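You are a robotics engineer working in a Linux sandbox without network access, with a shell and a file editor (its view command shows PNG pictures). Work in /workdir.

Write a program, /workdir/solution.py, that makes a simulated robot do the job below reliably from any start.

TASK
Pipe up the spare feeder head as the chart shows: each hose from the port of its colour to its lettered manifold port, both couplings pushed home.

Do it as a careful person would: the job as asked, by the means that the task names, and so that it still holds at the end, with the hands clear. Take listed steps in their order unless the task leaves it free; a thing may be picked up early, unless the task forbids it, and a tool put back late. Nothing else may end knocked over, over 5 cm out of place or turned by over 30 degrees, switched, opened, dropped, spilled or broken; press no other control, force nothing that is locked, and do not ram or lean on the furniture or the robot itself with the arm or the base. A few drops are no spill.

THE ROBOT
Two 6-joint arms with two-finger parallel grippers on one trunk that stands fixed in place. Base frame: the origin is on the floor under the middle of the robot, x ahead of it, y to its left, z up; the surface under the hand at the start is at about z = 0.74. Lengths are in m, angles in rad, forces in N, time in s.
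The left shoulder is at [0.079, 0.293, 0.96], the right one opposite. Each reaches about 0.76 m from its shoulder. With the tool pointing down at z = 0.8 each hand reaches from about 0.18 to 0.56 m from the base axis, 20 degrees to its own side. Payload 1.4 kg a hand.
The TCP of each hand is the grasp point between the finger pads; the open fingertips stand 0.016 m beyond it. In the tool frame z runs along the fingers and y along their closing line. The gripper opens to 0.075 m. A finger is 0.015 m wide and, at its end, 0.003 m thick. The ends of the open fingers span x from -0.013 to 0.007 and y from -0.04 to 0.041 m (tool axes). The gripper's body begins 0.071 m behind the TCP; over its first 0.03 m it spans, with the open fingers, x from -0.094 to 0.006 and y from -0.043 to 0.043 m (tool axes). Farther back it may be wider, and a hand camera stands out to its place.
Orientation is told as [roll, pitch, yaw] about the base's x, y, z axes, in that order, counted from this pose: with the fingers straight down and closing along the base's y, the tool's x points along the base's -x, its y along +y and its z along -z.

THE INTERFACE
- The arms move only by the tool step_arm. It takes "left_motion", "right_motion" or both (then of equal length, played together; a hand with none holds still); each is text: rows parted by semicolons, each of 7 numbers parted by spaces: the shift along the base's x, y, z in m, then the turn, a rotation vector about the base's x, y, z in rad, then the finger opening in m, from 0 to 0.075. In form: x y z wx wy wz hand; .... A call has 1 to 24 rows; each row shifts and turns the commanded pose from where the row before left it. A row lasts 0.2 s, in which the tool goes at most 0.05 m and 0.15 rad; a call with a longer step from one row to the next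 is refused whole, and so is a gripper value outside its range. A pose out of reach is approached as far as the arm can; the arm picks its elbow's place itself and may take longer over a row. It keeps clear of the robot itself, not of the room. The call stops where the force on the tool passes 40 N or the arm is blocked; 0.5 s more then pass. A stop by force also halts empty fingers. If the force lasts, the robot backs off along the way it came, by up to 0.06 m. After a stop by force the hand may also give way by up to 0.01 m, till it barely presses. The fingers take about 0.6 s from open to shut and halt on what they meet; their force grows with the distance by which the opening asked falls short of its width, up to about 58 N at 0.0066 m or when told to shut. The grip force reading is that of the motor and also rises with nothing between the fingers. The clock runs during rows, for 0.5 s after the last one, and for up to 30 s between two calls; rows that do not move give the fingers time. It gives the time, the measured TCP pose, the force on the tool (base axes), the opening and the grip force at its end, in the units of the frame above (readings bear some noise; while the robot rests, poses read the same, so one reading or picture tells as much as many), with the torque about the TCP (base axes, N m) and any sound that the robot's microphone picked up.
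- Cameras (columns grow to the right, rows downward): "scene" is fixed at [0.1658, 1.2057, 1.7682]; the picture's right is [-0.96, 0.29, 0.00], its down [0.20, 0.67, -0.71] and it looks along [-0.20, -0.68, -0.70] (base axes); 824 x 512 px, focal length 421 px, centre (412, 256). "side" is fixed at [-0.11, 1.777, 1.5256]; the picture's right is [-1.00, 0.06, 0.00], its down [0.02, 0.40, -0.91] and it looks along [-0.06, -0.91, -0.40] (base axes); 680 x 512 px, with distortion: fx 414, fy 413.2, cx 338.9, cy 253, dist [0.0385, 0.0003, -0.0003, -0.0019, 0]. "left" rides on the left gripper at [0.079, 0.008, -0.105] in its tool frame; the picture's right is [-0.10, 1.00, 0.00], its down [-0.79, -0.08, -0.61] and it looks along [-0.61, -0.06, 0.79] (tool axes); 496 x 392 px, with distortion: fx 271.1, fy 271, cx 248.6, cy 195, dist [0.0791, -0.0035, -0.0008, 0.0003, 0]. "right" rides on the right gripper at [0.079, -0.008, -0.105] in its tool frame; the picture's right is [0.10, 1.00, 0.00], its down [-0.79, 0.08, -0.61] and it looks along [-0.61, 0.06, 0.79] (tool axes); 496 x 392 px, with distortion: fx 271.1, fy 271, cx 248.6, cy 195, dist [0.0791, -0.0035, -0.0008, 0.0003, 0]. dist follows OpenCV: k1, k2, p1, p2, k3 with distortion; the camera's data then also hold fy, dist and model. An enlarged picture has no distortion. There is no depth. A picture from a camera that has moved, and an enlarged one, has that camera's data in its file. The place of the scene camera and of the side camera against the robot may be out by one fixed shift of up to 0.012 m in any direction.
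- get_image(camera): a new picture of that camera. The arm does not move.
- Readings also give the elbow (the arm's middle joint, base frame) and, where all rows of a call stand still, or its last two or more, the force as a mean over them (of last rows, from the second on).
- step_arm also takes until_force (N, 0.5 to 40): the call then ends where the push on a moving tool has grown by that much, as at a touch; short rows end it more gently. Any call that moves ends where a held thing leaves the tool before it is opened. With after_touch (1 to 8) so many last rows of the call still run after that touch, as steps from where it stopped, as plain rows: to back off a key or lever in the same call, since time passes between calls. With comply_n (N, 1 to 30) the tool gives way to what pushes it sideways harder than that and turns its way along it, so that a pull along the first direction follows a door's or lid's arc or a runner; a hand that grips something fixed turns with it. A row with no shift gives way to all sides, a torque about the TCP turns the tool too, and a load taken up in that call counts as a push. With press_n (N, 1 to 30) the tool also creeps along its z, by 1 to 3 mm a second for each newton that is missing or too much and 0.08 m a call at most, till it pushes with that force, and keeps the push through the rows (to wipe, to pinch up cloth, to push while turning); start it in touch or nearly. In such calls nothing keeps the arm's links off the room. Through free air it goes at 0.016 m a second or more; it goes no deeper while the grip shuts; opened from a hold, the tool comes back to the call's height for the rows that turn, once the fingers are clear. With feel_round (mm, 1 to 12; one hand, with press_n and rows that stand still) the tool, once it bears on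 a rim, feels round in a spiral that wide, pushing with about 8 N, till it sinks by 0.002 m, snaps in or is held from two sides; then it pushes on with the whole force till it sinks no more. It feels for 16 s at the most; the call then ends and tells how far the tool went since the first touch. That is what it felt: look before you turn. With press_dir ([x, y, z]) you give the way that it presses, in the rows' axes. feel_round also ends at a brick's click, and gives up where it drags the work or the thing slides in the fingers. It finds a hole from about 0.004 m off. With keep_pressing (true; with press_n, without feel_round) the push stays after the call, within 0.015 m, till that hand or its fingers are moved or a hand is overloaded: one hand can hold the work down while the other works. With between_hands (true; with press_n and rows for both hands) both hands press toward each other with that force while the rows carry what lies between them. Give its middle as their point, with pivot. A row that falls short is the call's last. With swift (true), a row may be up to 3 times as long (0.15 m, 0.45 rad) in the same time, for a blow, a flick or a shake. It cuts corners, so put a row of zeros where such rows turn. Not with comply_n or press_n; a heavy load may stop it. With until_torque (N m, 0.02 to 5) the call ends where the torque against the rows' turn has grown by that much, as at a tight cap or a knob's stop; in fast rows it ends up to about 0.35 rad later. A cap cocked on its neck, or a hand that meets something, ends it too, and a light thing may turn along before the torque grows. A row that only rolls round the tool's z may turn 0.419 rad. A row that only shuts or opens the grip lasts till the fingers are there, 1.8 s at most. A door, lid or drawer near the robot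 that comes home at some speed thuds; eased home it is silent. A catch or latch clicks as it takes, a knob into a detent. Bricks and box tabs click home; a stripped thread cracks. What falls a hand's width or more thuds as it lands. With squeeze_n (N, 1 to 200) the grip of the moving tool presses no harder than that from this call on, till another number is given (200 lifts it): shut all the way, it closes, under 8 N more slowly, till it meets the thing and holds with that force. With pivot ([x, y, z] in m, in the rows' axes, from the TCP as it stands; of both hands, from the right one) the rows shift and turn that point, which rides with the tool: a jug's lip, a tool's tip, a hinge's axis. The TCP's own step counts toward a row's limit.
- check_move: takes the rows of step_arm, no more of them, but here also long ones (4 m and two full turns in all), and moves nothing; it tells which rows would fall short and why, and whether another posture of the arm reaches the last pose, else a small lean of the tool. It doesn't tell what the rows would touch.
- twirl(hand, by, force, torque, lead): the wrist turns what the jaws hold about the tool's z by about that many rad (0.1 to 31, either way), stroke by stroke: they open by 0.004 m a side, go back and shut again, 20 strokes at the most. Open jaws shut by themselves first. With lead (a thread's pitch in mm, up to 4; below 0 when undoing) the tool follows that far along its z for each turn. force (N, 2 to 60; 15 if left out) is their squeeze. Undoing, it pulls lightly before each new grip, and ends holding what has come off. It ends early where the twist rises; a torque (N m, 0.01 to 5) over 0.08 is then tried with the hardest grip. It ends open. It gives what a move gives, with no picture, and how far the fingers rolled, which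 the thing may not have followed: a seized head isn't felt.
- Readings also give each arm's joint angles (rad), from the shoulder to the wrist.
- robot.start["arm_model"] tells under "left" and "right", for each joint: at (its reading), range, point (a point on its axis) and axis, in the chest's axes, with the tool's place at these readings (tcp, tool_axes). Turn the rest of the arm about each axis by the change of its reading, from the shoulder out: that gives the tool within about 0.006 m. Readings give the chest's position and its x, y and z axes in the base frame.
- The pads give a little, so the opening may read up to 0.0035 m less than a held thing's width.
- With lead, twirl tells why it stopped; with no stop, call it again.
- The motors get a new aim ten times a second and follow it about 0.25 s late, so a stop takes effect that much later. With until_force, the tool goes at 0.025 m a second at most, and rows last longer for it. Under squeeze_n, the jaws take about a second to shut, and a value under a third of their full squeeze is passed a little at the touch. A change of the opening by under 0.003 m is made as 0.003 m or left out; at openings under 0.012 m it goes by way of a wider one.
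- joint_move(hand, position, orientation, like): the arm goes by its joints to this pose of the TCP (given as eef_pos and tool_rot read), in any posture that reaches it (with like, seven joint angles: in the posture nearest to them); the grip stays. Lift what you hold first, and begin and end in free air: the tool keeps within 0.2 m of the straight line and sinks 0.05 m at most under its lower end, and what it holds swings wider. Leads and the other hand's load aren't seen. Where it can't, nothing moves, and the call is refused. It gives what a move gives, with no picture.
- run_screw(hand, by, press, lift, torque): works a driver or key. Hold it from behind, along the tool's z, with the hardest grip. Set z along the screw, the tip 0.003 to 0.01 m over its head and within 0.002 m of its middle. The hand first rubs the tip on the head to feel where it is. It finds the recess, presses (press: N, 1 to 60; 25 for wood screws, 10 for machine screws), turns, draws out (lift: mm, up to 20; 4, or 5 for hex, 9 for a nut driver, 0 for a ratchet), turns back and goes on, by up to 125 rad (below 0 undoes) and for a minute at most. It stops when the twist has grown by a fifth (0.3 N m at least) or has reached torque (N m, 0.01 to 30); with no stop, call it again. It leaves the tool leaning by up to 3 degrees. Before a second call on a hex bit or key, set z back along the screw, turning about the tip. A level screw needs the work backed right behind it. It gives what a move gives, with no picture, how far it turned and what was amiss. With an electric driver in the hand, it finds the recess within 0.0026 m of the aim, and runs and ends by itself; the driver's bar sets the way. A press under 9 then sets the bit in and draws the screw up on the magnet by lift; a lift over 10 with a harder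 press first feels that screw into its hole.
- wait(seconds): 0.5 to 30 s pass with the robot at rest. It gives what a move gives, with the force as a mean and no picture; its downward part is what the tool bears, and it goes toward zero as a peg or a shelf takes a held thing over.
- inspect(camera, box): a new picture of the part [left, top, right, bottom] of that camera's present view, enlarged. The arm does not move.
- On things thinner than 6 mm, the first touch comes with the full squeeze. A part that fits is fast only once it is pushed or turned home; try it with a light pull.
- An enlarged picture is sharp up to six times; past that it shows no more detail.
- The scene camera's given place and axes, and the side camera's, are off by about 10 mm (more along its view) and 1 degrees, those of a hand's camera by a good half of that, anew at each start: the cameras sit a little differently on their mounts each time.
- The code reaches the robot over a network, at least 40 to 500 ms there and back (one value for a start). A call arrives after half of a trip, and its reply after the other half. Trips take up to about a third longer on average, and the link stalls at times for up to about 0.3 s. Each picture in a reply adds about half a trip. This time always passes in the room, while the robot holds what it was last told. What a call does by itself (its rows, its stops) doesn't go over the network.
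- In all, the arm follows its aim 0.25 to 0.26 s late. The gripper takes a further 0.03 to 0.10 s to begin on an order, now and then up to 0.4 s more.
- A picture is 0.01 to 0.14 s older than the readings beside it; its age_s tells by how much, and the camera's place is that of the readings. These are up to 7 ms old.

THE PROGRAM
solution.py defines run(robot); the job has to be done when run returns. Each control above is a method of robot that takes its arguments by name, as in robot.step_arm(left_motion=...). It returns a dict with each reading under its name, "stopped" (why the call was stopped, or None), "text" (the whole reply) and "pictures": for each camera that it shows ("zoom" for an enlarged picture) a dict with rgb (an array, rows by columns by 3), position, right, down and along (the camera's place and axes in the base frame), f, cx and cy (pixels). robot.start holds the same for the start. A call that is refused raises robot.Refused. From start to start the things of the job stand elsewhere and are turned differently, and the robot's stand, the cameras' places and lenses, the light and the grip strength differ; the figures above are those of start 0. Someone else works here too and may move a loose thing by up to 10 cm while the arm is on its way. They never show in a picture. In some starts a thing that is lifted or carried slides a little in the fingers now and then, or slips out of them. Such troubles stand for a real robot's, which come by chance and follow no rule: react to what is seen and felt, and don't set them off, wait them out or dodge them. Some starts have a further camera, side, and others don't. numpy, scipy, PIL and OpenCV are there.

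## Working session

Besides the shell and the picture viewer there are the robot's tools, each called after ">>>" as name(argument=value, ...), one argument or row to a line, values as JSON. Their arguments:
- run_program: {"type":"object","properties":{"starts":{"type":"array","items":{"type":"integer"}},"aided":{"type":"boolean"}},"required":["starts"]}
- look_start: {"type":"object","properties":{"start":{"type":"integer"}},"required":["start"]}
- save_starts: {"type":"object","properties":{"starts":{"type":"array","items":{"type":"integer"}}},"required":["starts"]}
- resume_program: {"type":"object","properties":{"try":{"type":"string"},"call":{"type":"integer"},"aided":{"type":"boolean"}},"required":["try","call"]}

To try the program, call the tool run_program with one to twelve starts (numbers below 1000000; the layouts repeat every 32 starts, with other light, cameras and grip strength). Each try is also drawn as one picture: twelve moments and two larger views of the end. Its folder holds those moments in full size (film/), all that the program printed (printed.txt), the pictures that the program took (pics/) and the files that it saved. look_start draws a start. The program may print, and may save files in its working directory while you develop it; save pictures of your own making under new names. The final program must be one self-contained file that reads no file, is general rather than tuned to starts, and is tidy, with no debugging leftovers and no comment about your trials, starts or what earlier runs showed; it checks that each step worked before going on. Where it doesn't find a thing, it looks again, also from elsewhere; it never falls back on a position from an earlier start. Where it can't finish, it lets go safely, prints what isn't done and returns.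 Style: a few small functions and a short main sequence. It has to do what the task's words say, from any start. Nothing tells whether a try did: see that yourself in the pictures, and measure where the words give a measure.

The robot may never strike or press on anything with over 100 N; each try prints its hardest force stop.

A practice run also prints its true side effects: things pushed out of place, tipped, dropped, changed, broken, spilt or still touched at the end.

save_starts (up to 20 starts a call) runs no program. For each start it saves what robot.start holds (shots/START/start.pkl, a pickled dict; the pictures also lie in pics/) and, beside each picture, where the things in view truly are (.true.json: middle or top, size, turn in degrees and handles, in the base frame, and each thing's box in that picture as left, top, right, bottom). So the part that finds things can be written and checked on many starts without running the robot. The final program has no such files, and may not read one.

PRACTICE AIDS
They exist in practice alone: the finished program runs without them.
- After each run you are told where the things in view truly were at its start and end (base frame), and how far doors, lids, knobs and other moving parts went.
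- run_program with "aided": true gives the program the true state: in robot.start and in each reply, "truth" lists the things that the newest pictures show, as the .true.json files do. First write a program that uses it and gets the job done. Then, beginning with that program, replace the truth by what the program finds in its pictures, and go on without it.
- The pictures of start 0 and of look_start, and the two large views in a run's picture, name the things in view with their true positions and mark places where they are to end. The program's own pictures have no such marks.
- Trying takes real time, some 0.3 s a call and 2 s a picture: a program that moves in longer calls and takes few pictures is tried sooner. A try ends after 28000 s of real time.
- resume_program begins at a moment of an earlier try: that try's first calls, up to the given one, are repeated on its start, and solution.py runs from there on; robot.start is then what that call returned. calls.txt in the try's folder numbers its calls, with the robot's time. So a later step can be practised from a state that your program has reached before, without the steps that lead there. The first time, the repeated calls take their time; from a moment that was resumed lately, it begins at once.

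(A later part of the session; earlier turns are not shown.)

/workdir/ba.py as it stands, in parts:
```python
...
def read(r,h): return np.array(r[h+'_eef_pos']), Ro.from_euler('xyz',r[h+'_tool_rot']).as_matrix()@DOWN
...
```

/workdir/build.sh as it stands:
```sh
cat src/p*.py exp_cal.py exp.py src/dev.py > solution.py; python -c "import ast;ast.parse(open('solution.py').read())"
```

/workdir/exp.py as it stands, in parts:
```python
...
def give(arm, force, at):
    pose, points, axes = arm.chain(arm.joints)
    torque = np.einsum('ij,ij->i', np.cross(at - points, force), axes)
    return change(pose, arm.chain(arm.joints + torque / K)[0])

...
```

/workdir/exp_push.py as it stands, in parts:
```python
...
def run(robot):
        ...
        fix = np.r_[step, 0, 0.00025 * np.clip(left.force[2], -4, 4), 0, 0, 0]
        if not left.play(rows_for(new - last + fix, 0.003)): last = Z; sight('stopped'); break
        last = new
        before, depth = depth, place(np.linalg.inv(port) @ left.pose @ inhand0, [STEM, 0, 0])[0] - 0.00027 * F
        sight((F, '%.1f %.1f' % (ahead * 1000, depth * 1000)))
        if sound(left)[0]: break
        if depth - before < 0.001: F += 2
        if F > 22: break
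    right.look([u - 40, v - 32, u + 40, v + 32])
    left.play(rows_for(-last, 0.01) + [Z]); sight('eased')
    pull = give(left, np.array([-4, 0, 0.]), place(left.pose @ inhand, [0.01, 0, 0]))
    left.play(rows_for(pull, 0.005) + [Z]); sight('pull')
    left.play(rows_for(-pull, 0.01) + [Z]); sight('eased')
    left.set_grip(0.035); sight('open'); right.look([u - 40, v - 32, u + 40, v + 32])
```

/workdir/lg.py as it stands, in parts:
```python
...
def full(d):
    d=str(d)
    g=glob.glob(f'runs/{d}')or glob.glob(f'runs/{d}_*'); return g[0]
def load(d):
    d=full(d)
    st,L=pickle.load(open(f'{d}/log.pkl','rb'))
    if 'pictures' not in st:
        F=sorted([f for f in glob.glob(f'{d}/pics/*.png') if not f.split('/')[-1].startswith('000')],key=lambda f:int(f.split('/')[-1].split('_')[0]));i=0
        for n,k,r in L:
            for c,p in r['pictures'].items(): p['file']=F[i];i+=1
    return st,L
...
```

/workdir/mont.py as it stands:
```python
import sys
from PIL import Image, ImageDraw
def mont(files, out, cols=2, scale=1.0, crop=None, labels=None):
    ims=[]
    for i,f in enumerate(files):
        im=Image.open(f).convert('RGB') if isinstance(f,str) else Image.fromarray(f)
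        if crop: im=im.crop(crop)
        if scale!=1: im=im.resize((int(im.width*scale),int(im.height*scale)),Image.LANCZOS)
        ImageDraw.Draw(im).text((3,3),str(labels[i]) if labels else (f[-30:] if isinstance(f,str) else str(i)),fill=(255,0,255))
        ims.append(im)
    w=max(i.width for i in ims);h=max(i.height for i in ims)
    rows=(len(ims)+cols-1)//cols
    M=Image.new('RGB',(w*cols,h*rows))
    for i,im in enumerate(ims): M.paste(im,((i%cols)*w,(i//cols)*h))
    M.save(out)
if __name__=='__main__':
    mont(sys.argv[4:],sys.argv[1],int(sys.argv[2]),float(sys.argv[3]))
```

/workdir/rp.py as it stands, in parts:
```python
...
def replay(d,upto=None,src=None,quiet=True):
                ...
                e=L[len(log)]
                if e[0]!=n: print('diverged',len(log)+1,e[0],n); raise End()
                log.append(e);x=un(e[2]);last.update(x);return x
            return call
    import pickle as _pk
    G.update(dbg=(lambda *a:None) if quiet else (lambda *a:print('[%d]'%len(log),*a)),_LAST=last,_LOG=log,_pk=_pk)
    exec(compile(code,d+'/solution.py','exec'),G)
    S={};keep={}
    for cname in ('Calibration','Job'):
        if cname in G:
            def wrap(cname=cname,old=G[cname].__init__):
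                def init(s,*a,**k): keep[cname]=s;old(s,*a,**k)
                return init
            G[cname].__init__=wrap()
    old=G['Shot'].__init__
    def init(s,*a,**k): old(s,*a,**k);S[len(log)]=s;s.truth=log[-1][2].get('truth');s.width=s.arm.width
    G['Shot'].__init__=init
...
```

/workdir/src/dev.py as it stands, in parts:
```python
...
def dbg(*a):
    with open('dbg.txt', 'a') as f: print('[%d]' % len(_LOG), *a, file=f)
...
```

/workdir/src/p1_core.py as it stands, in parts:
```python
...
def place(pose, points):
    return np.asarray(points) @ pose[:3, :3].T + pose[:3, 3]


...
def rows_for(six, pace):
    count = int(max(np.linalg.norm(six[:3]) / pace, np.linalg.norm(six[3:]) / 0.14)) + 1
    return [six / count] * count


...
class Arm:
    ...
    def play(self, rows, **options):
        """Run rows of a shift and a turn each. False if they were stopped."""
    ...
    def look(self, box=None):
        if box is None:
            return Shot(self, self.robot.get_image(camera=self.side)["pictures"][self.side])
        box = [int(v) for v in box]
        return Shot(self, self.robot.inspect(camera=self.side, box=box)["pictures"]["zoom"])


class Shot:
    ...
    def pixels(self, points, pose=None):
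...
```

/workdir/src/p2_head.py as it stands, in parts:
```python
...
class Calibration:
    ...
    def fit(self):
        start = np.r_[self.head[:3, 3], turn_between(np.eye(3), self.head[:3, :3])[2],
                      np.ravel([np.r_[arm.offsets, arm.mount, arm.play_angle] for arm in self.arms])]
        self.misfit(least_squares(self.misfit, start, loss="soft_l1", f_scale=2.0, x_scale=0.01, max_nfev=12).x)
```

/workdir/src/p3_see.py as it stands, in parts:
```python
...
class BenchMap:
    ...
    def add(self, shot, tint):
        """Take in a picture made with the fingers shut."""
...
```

>>> resume_program(
  try="020_start14",
  call=77,
  aided=true,
)

```text
start 14: the program ran to its end; ended at 175 s after 40 calls; force stops 1, the hardest at 45 N; side effects: green hose b is still touched; picture: runs/021_start14/film.png
truly, at the start (base frame, m): green hose middle [0.402, 0.536, 0.744]; green coupling middle [0.525, 0.569, 0.748], turned -89.0 degrees; green coupling middle [0.526, 0.509, 0.748], turned -89.0 degrees; red hose middle [0.295, 0.355, 0.744]; red coupling middle [0.423, 0.363, 0.748], turned -100.0 degrees; red coupling middle [0.412, 0.304, 0.748], turned -100.0 degrees; blue hose middle [0.625, 0.292, 0.744]; blue coupling middle [0.651, 0.168, 0.748], turned 178.0 degrees; blue coupling middle [0.591, 0.169, 0.748], turned 178.0 degrees; yellow hose middle [0.34, -0.167, 0.744]; yellow coupling middle [0.442, -0.09, 0.748], turned -67.0 degrees; yellow coupling middle [0.465, -0.145, 0.748], turned -67.0 degrees; white hose middle [0.569, -0.218, 0.744]; white coupling middle [0.673, -0.144, 0.748], turned -68.0 degrees; white coupling middle [0.695, -0.199, 0.748], turned -68.0 degrees; end cone middle [0.483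, -0.605, 0.751], turned -90.0 degrees
truly, at the end (base frame, m): green hose middle [0.282, 0.087, 0.766]; green coupling middle [0.302, 0.27, 0.749], turned -13.0 degrees; green coupling middle [0.42, 0.008, 0.822], turned -89.0 degrees; red hose middle [0.336, 0.235, 0.752]; red coupling middle [0.411, 0.333, 0.748], turned -51.0 degrees; red coupling middle [0.463, 0.262, 0.779], turned -90.0 degrees; blue hose middle [0.625, 0.292, 0.744]; blue coupling middle [0.651, 0.168, 0.748], turned 178.0 degrees; blue coupling middle [0.591, 0.169, 0.748], turned 178.0 degrees; yellow hose middle [0.34, -0.167, 0.744]; yellow coupling middle [0.442, -0.09, 0.748], turned -67.0 degrees; yellow coupling middle [0.465, -0.145, 0.748], turned -67.0 degrees; white hose middle [0.569, -0.218, 0.744]; white coupling middle [0.673, -0.144, 0.748], turned -68.0 degrees; white coupling middle [0.695, -0.199, 0.748], turned -68.0 degrees; end cone middle [0.483, -0.605, 0.751], turned -90.0 degrees
```

```bash
cd /workdir && tail -n +34 runs/021_start14/dbg.txt | sed 's/array//;s/(\[\], None)//' | cut -c1-260;  python lg.py 021 78 200 4 0.7
```

```text
[78] 24 [-25.3   1.    0.1] None [ 0.0925 -0.0057  0.0726 -0.0423 -0.4452  0.0319]
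[79] 26 [ 2.3 -0.5 -9.7] None [ 0.0989 -0.0058  0.0803 -0.0459 -0.4827  0.0349]
[80] 28 [  1.3  -0.5 -10.6] None [ 0.1072 -0.006   0.0876 -0.0487 -0.5255  0.0388]
[81] 30 [  4.2  -1.1 -17.6] None [ 0.112  -0.0059  0.096  -0.0511 -0.5598  0.0414]
[82] 32 [  6.5  -1.1 -23.3] None [ 0.116  -0.0055  0.1046 -0.0534 -0.5931  0.0444]
[83] 34 [  8.2  -0.7 -31.2] None [ 0.1196 -0.0055  0.1136 -0.058  -0.6266  0.0476]
[93] (0.5, 0.5, 0.82) [0.499 0.5   0.818] 0.016 [('g', [0.525, 0.571, 0.749], 1, 90), ('g', [0.516, 0.505, 0.809], 2, 89)]
[95] (0.48, 0.5, 0.92) [0.479 0.499 0.918] 0.016 [('g', [0.508, 0.589, 0.75], 24, 79), ('g', [0.496, 0.503, 0.908], 2, 89)]
[97] (0.45, 0.48, 1.02) [0.451 0.479 1.025] 0.016 [('g', [0.356, 0.571, 0.761], 98, 41), ('g', [0.467, 0.485, 1.016], 2, 90)]
[99] (0.42, 0.48, 1.12) [0.42 0.48 1.12] 0.016 [('g', [0.325, 0.566, 0.765], 140, 20), ('g', [0.437, 0.486, 1.112], 2, 90)]
[101] (0.4, 0.48, 1.22) [0.418 0.481 1.129] 0.016 [('g', [0.308, 0.535, 0.765], 146, 14), ('g', [0.435, 0.486, 1.121], 2, 90)]
[103] (0.4, 0.48, 1.12) [0.398 0.48  1.116] 0.016 [('g', [0.315, 0.545, 0.764], 138, 21), ('g', [0.415, 0.485, 1.107], 2, 90)]
[105] (0.38, 0.44, 1.02) [0.38  0.439 1.024] 0.016 [('g', [0.282, 0.52, 0.761], 101, 41), ('g', [0.397, 0.444, 1.015], 1, 90)]
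[107] (0.38, 0.38, 0.92) [0.381 0.379 0.921] 0.016 [('g', [0.431, 0.475, 0.752], 31, 72), ('g', [0.399, 0.383, 0.913], 1, 90)]
[109] (0.4, 0.3, 0.84) [0.4   0.296 0.842] 0.016 [('g', [0.425, 0.391, 0.749], 10, 90), ('g', [0.419, 0.301, 0.834], 2, 90)]
[111] (0.4, 0.22, 0.83) [0.396 0.225 0.828] 0.016 [('g', [0.407, 0.374, 0.749], 26, 90), ('g', [0.415, 0.23, 0.82], 1, 90)]
[113] (0.4, 0.15, 0.83) [0.403 0.149 0.83 ] 0.016 [('g', [0.398, 0.366, 0.749], 36, 90), ('g', [0.424, 0.155, 0.822], 1, 90)]
[115] (0.4, 0.08, 0.83) [0.4   0.079 0.829] 0.016 [('g', [0.349, 0.303, 0.75], 55, 88), ('g', [0.421, 0.086, 0.82], 1, 90)]
[117] (0.4, 0.0, 0.83) [0.398 0.001 0.832] 0.016 [('g', [0.302, 0.27, 0.749], 77, 87), ('g', [0.42, 0.008, 0.822], 1, 90)]
[117] real 138 cpu 12
```

View /workdir/v/a.png

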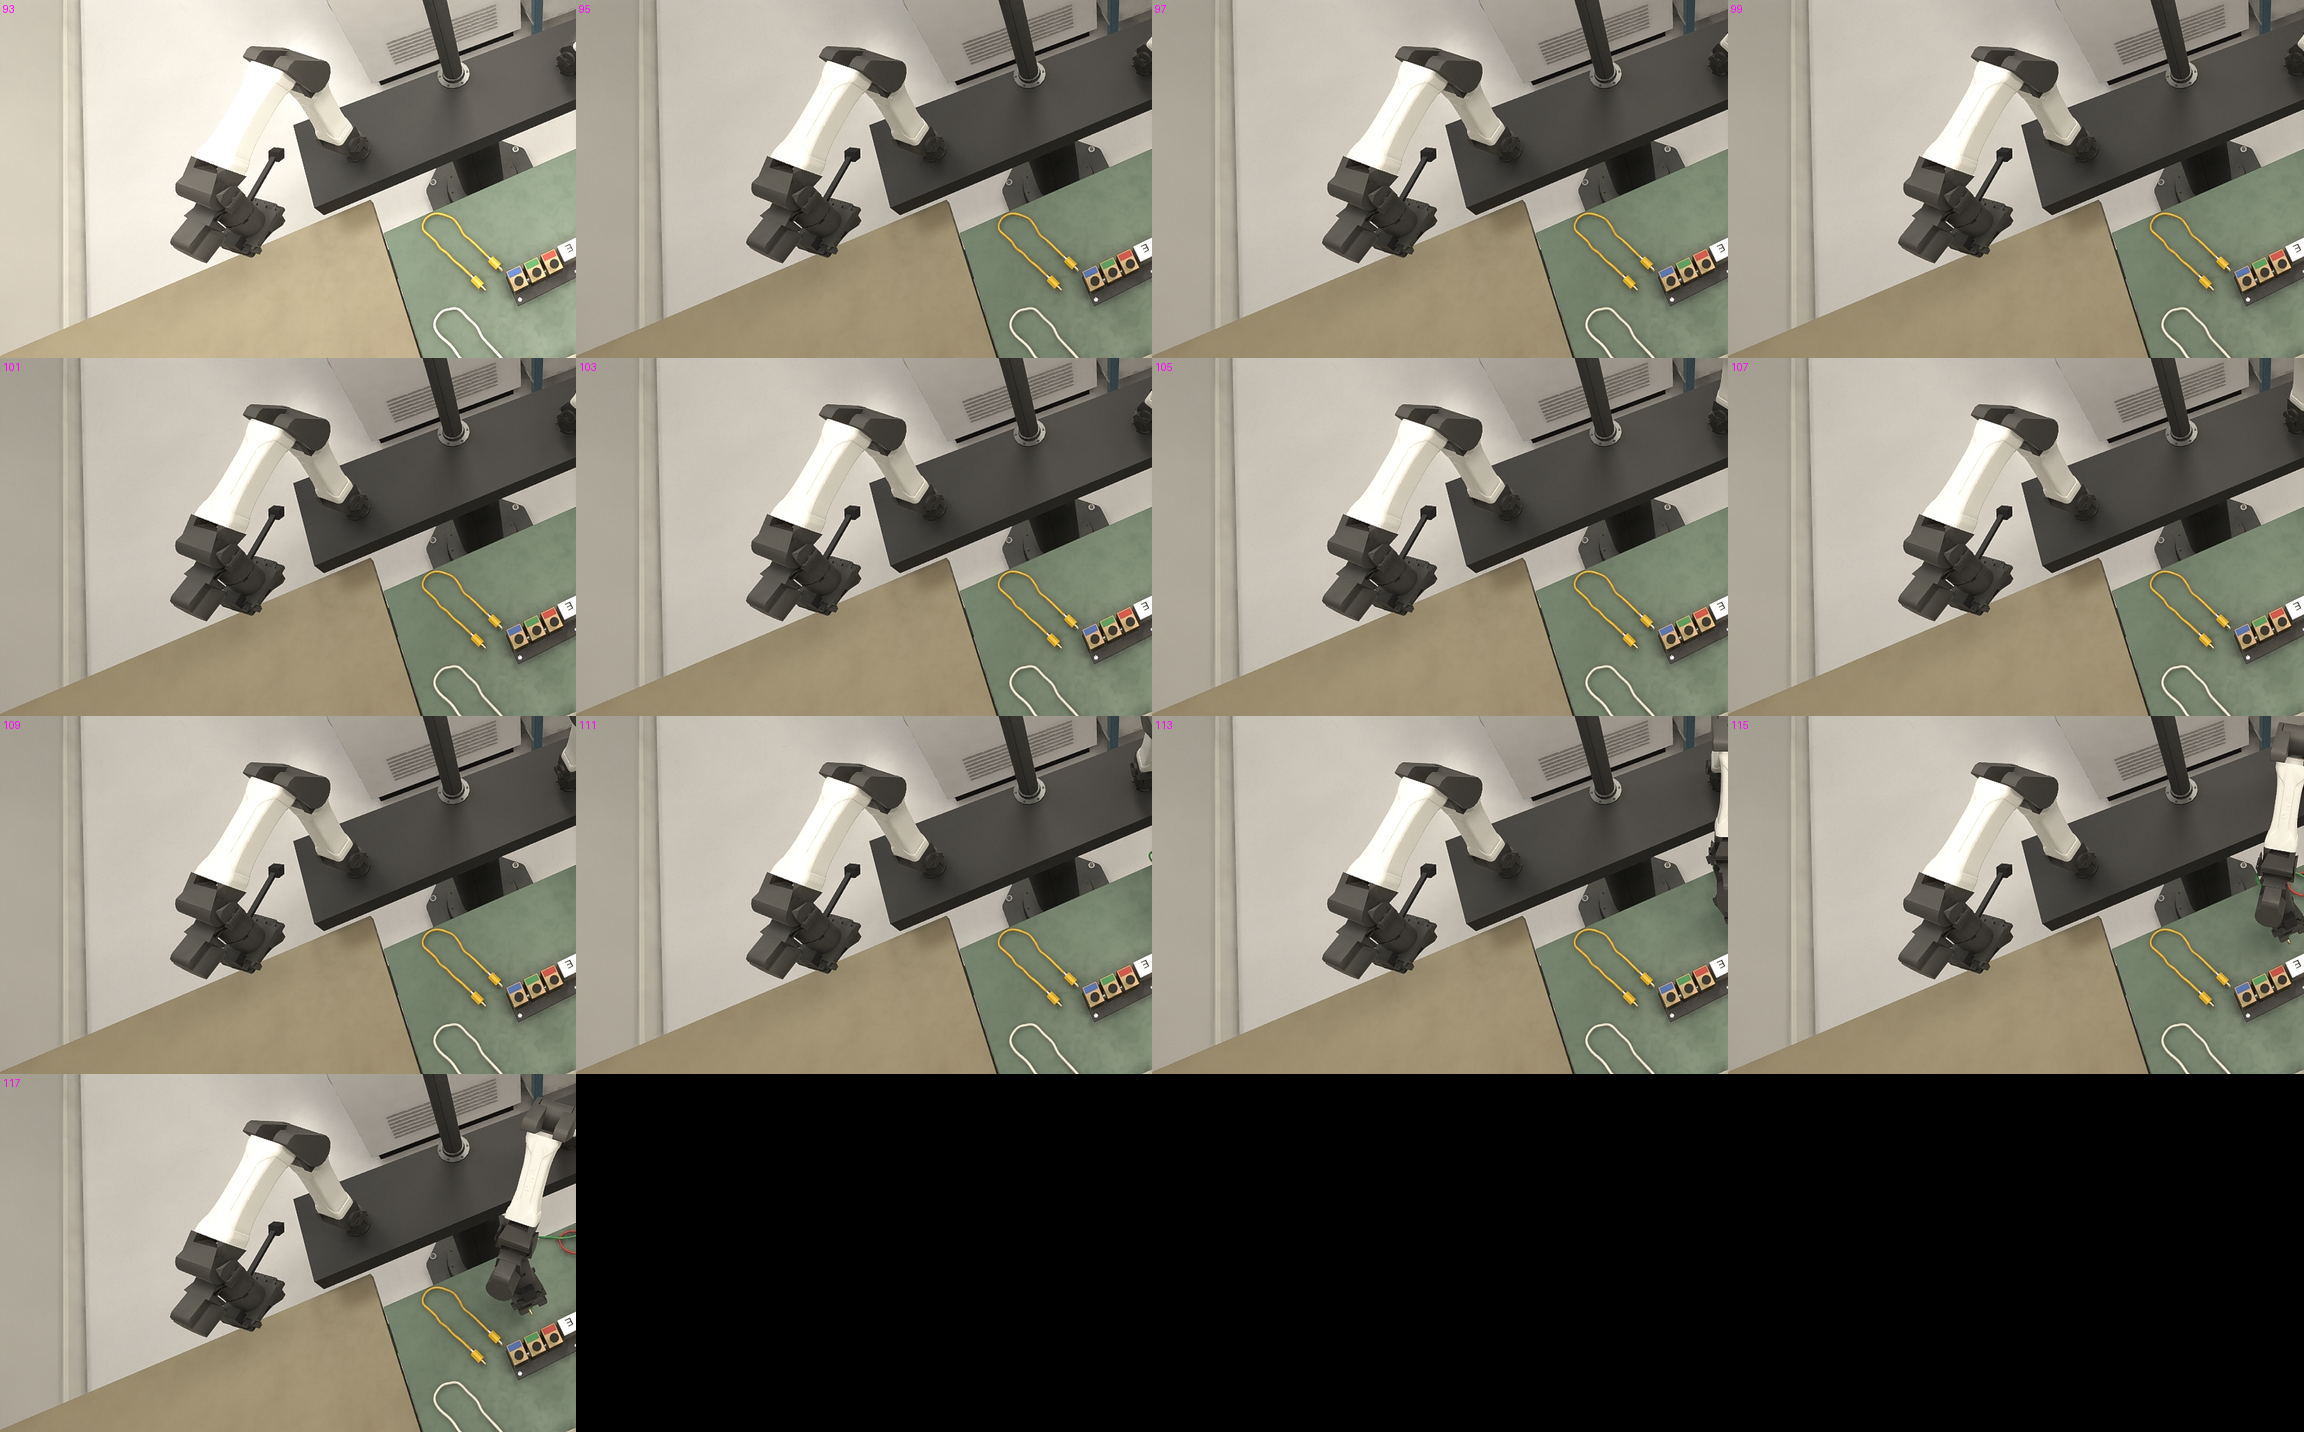

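```bash
cd /workdir
python - <<'EOF'
from lg import *
st,L=load('021')
for i in (77,78,79,83,84,99): 
    r=L[i][2];print(i+1,L[i][0],r['time'],r['stopped'],r['left_eef_pos'],r['left_tool_rot'],r['left_joint angles'],[ (k,r[k]) for k in r if not k.startswith(('left_','right','chest','pic','text','truth','time','stopped','left j'))]); print('   ',[l for l in r['text'].split('\n') if not l.startswith(('left_','right','chest','time','left j'))])
print(st['arm_model']['left']['range'])
EOF
```

```text
78 step_arm 123.9 None [0.4535, 0.2625, 0.7946] [0.031, -0.583, 0.016] [0.127, 0.415, 0.0, 2.201, -0.049, 1.681, 0.12] []
    []
79 step_arm 125.9 None [0.4476, 0.2621, 0.7926] [0.026, -0.564, 0.016] [0.127, 0.412, 0.0, 2.206, -0.033, 1.674, 0.122] []
    []
80 step_arm 127.5 None [0.4483, 0.2625, 0.7939] [0.021, -0.573, 0.019] [0.124, 0.407, 0.0, 2.213, -0.044, 1.669, 0.12] []
    []
84 step_arm 135.1 stopped in row 15 (left hand): the force on the tool passed its limit at 45 N (the readings are from after the stop); the commanded pose is now the measured one [0.4449, 0.2618, 0.7727] [0.056, -0.508, -0.007] [0.138, 0.487, 0.0, 2.173, -0.016, 1.689, 0.113] [('stops so far', '1, the hardest at 45 N')]
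    ['stops so far: 1, the hardest at 45 N', 'stopped in row 15 (left hand): the force on the tool passed its limit at 45 N (the readings are from after the stop); the commanded pose is now the measured one']
85 step_arm 137.6 None [0.4449, 0.262, 0.7762] [0.058, -0.508, -0.009] [0.136, 0.476, 0.0, 2.168, 0.0, 1.691, 0.113] [('stops so far', '1, the hardest at 45 N')]
    ['stops so far: 1, the hardest at 45 N']
100 step_arm 159.2 None [0.4186, 0.4865, 1.1306] [0.038, -0.536, 0.004] [-0.524, 0.433, 0.0, 0.684, 1.532, 1.349, -0.452] [('left hand out of reach, approached as far as the arm can', 'row 1 (row 1: joint 4 at its end (1 is at the shoulder); short by 0.014 m and 0.0 rad)'), ('stops so far', '1, the hardest at 45 N')]
    ['left hand out of reach, approached as far as the arm can: row 1 (row 1: joint 4 at its end (1 is at the shoulder); short by 0.014 m and 0.0 rad)', 'stops so far: 1, the hardest at 45 N']
[[-2.58309, 3.01942], [-1.53589, 2.05949], [0.0, 0.0], [0.03491, 3.05433], [-1.53589, 1.53589], [0.03491, 3.10669], [-2.05949, 2.05949]]
```

```bash
cd /workdir && python - <<'EOF'
s=open('exp_push.py').read()
j=s.index("    right.look([u - 40, v - 32, u + 40, v + 32])\n    left.play(rows_for(-last")
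s=s[:j]+'''    def ff(F): return give(left, np.array([F, 0, 0.]), place(left.pose @ inhand, [0.01, 0, 0]))
    def tell(n): dbg(n, left.force, left.reply['stopped'], left.read[:3, 3])
    left.play(rows_for(ff(14) - last, 0.01)); last = ff(14); tell('14')
    for P in (26, 30, 34):
        up = ff(P) - last
        ok = left.play(rows_for(up, 0.012) + rows_for(-up, 0.03)); tell(('pulse', P))
        if not ok: return
    left.play(rows_for(ff(31) - last, 0.012)); tell('ramp 31')
'''
open('exp.py','w').write(s)
EOF
sh build.sh
```

```text
(no output)
```

>>> resume_program(
  try="020_start14",
  call=77,
  aided=true,
)

```text
start 14: the program ran to its end; ended at 128 s after 3 calls; force stops 0; side effects: red hose b is still touched; picture: runs/022_start14/film.png
truly, at the start (base frame, m): green hose middle [0.402, 0.536, 0.744]; green coupling middle [0.525, 0.569, 0.748], turned -89.0 degrees; green coupling middle [0.526, 0.509, 0.748], turned -89.0 degrees; red hose middle [0.295, 0.355, 0.744]; red coupling middle [0.423, 0.363, 0.748], turned -100.0 degrees; red coupling middle [0.412, 0.304, 0.748], turned -100.0 degrees; blue hose middle [0.625, 0.292, 0.744]; blue coupling middle [0.651, 0.168, 0.748], turned 178.0 degrees; blue coupling middle [0.591, 0.169, 0.748], turned 178.0 degrees; yellow hose middle [0.34, -0.167, 0.744]; yellow coupling middle [0.442, -0.09, 0.748], turned -67.0 degrees; yellow coupling middle [0.465, -0.145, 0.748], turned -67.0 degrees; white hose middle [0.569, -0.218, 0.744]; white coupling middle [0.673, -0.144, 0.748], turned -68.0 degrees; white coupling middle [0.695, -0.199, 0.748], turned -68.0 degrees; end cone middle [0.483, -0.605, 0.751], turned -90.0 degrees
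truly, at the end (base frame, m): green hose middle [0.402, 0.536, 0.744]; green coupling middle [0.525, 0.569, 0.748], turned -89.0 degrees; green coupling middle [0.526, 0.509, 0.748], turned -89.0 degrees; red hose middle [0.334, 0.287, 0.754]; red coupling middle [0.438, 0.368, 0.748], turned -69.0 degrees; red coupling middle [0.466, 0.262, 0.781], turned -89.0 degrees; blue hose middle [0.625, 0.292, 0.744]; blue coupling middle [0.651, 0.168, 0.748], turned 178.0 degrees; blue coupling middle [0.591, 0.169, 0.748], turned 178.0 degrees; yellow hose middle [0.34, -0.167, 0.744]; yellow coupling middle [0.442, -0.09, 0.748], turned -67.0 degrees; yellow coupling middle [0.465, -0.145, 0.748], turned -67.0 degrees; white hose middle [0.569, -0.218, 0.744]; white coupling middle [0.673, -0.144, 0.748], turned -68.0 degrees; white coupling middle [0.695, -0.199, 0.748], turned -68.0 degrees; hose chart middle [0.808, 0.155, 0.873], turned -94.0 degrees
```

```bash
cd /workdir && tail -n 7 runs/022_start14/dbg.txt | sed 's/array//;s/(\[\], None)//' | cut -c1-260
```

```text
[73] (20, '11.2 9.3') tip [14.1  2.3  4.8] [ 0.5 -0.5  1.1] inhand [ 3.7 -0.   1.1  0.1  0.7  0.3] F [-14.9   0.2  -2.8]  [([0.463, 0.262, 0.78], 90)]
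[75] (22, '11.3 12.9') tip [17.4  2.3  5.1] [0.2 1.6 1.1] inhand [ 2.7 -0.2  0.5 -0.3  3.8  0.1] F [-13.9   0.   -6.8]  [([0.467, 0.262, 0.781], 88)]
[77] (22, '14.9 13.3') tip [17.5  2.1  4.9] [-0.   1.7  1.1] inhand [ 2.5 -0.2  0.7 -0.6  3.9  0.1] F [-21.6   1.3   0.2]  [([0.467, 0.262, 0.781], 88)]
[78] 14 [-15.6   1.5   4.8] None [0.4506 0.2617 0.7926]
[79] ('pulse', 26) [-14.3   1.    2.7] None [0.4507 0.2621 0.7926]
[80] ('pulse', 30) [ 0.  -1.  -2.8] stopped in row 8 (left hand): the arm was blocked; the commanded pose is now the measured one [0.4467 0.2623 0.7916]
[80] real 38 cpu 11
```

```bash
cd /workdir
ls shots/0 shots/0/pics; python - <<'EOF'
import json,glob,numpy as np,cv2
C={'red':(0,0,255),'green':(0,160,0),'blue':(255,80,0),'yellow':(0,200,220),'white':(130,130,130)}
ims=[];names=set()
for s in range(32):
    T={}
    for f in glob.glob(f'shots/{s}/**/*.true.json',recursive=True):
        d=json.load(open(f)); d=d if isinstance(d,list) else d.get('things',d)
        for t in d: T[(t['name'],tuple(t.get('centre',t.get('middle',t.get('top')))))]=t
    im=np.full((130,230,3),255,np.uint8);P=lambda x,y:(int((0.75-y)*200),int((0.85-x)*200))
    cv2.line(im,P(.23,.75),P(.23,-.4),(0,0,0))
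    for (n,c),t in T.items():
        names.add(n)
        if 'coupling' in n:
            a=np.radians(t['yaw']+90);col=C[n.split()[0]]
            cv2.line(im,P(*c[:2]),P(c[0]-.23*np.cos(a),c[1]-.23*np.sin(a)),col);cv2.circle(im,P(*c[:2]),2,col,-1)
        elif 'port' in n or 'head' in n: cv2.circle(im,P(*c[:2]),2,(0,0,0),-1)
        elif 'chart' in n: cv2.circle(im,P(*c[:2]),3,(255,0,255),-1)
        elif 'hose' not in n: cv2.circle(im,P(*c[:2]),1,(0,0,0),-1)
    cv2.putText(im,str(s),(2,12),0,.4,(0,0,0));cv2.rectangle(im,(0,0),(229,129),(200,200,200));ims.append(im)
cv2.imwrite('v/a.png',np.vstack([np.hstack(ims[i:i+6]+[ims[0]*0]*(6-len(ims[i:i+6]))) for i in range(0,32,6)]));print(names)
EOF
```

```text
shots/0:
pics
start.pkl

shots/0/pics:
000_left.json
000_left.png
000_left.true.json
000_right.json
000_right.png
000_right.true.json
000_scene.json
000_scene.png
000_scene.true.json
000_side.json
000_side.png
000_side.true.json
{'blue hose', 'red coupling', 'white hose', 'green hose', 'white coupling', 'jogger pad', 'red hose', 'thumb nut', 'green coupling', 'blue coupling', 'yellow hose', 'end cone', 'yellow coupling'}
```

View /workdir/v/a.png

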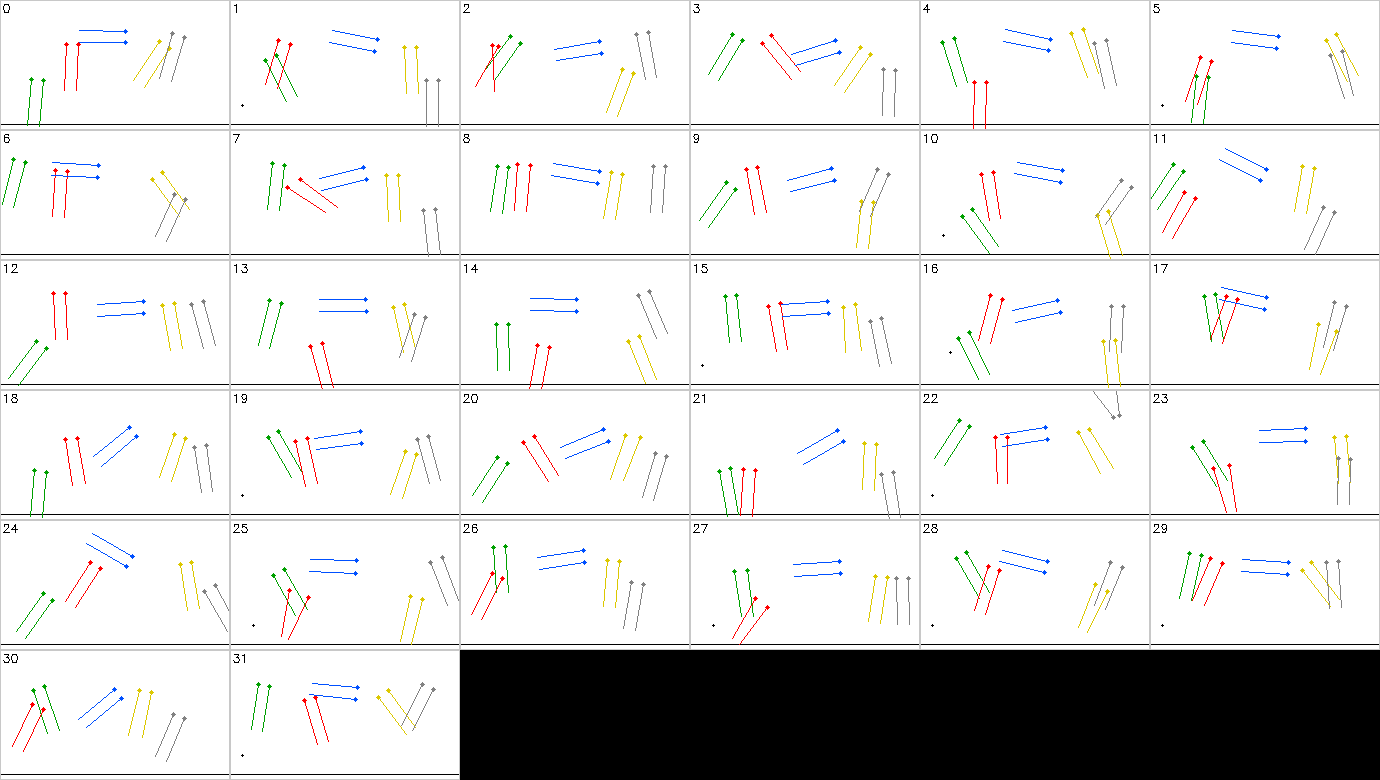

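```bash
cd /workdir && cat > t14.py <<'EOF'
from rp import *
import sys
for d in ('011_start19','011_start4','011_start27','011_start7'):
    G,S,keep,L=replay(d)
    cal=keep['Calibration'];print(d,cal.head[:3,3])
    for s,idx,px,w in cal.sightings:
        if s.arm.side=='right': print('  ',s.arm.side,idx,np.abs(s.pixels(G['ports'](cal.head)[idx])-px).max().round(1))
    for k in range(3):
        a=cal.arms[1];print('  ',np.degrees(a.offsets).round(1),(a.mount*[1e3,1e3,1e3,57,57,57]).round(1),np.degrees(a.play_angle).round(2),[s.arm.side for s,p in cal.tips])
        cal.fit()
EOF
python t14.py
```

```text
011_start19 [0.4725 0.1697 0.7801]
   right [1, 5, 6, 7, 8, 9] 43.2
   [ 0.   0.1  0.1  0.  -0.1 -0.1] [-2.6  3.  16.  -0.   0.1  0.1] 0.04 ['left', 'right']
   [ 0.1  0.5  1.2  0.7 -0.7 -1.2] [-5.1  2.7 17.4 -0.1  1.3  0.6] 0.27 ['left', 'right']
   [-5.1  0.6  2.9  0.2 -2.8 -8.8] [-16.    1.3  19.3  -0.5   5.9   1.4] 0.09 ['left', 'right']
011_start4 [0.4655 0.2151 0.7799]
   right [3, 4, 5, 6, 7, 8, 9] 1.0
   right [6, 7, 8, 9] 2.4
   right [6, 7, 8, 9] 1.5
   right [1, 3, 4, 5, 6, 7, 8, 9] 2.6
   [-1.1  0.9 -0.5  5.2  1.  -0.2] [-0.3  3.6  1.6 -0.3 -0.2 -0.2] 0.01 ['left', 'right']
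   [-1.1  0.9 -0.5  5.2  1.  -0.2] [-0.3  3.6  1.6 -0.3 -0.2 -0.2] 0.01 ['left', 'right']
   [-1.1  0.9 -0.5  5.2  1.  -0.2] [-0.3  3.6  1.6 -0.3 -0.2 -0.2] 0.01 ['left', 'right']
011_start27 [0.4883 0.1267 0.7799]
   right [0, 1, 2, 3, 4, 5, 6, 7, 8, 9] 1.5
   right [4, 5, 6, 7, 8, 9] 1.8
   right [5, 6, 7, 8, 9] 2.2
   right [1, 4, 5, 6, 7, 8, 9] 2.1
   [ 0.1 -0.1  0.1 -3.1 -1.9 -3.8] [ 5.1 -1.2 -5.1 -0.1  0.3 -0.2] 0.08 ['left', 'right']
   [ 0.1 -0.1  0.1 -3.1 -1.9 -3.8] [ 5.1 -1.2 -5.1 -0.1  0.3 -0.2] 0.08 ['left', 'right']
   [ 0.1 -0.1  0.1 -3.1 -1.9 -3.8] [ 5.1 -1.2 -5.1 -0.1  0.3 -0.2] 0.08 ['left', 'right']
011_start7 [0.4796 0.1759 0.7799]
   right [1, 2, 3, 4, 5, 6, 7, 8, 9] 1.0
   right [5, 6, 7, 8, 9] 1.7
   right [6, 7, 8, 9] 1.3
   right [1, 3, 4, 5, 6, 7, 8, 9] 0.8
   [ 0.9 -0.2  0.3 -2.3  0.4 -2.6] [-2.6  1.6  3.3  0.1 -0.2 -0.7] 0.02 ['left', 'right']
   [ 0.9 -0.2  0.3 -2.3  0.4 -2.6] [-2.6  1.6  3.3  0.1 -0.2 -0.7] 0.02 ['left', 'right']
   [ 0.9 -0.2  0.3 -2.3  0.4 -2.6] [-2.6  1.6  3.3  0.1 -0.2 -0.7] 0.02 ['left', 'right']
```

```bash
cd /workdir; ls; wc -l src/*.py exp_*.py
```

```text
F14.pkl
F21.pkl
F8.pkl
G14.pkl
G21.pkl
G8.pkl
ba.py
ba14.pkl
ba21.pkl
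ba8.pkl
build.sh
devbase.py
exp.py
exp1.py
exp_cal.py
exp_push.py
exp_survey.py
fit1.py
fit2.py
geo1.py
geo2.py
kin.py
lg.py
mont.py
off.py
pics
replay.txt
rp.py
runs
shots
solution.py
src
start0
t1.py
t10.py
t11.py
t12.py
t13.py
t14.py
t2.py
t3.py
t4.py
t5.py
t6.py
t7.py
t8.py
t9.py
v
   43 src/dev.py
  210 src/p1_core.py
  158 src/p2_head.py
  130 src/p3_see.py
   50 src/p4_fit.py
   39 exp_cal.py
   69 exp_push.py
   37 exp_survey.py
  736 total
```

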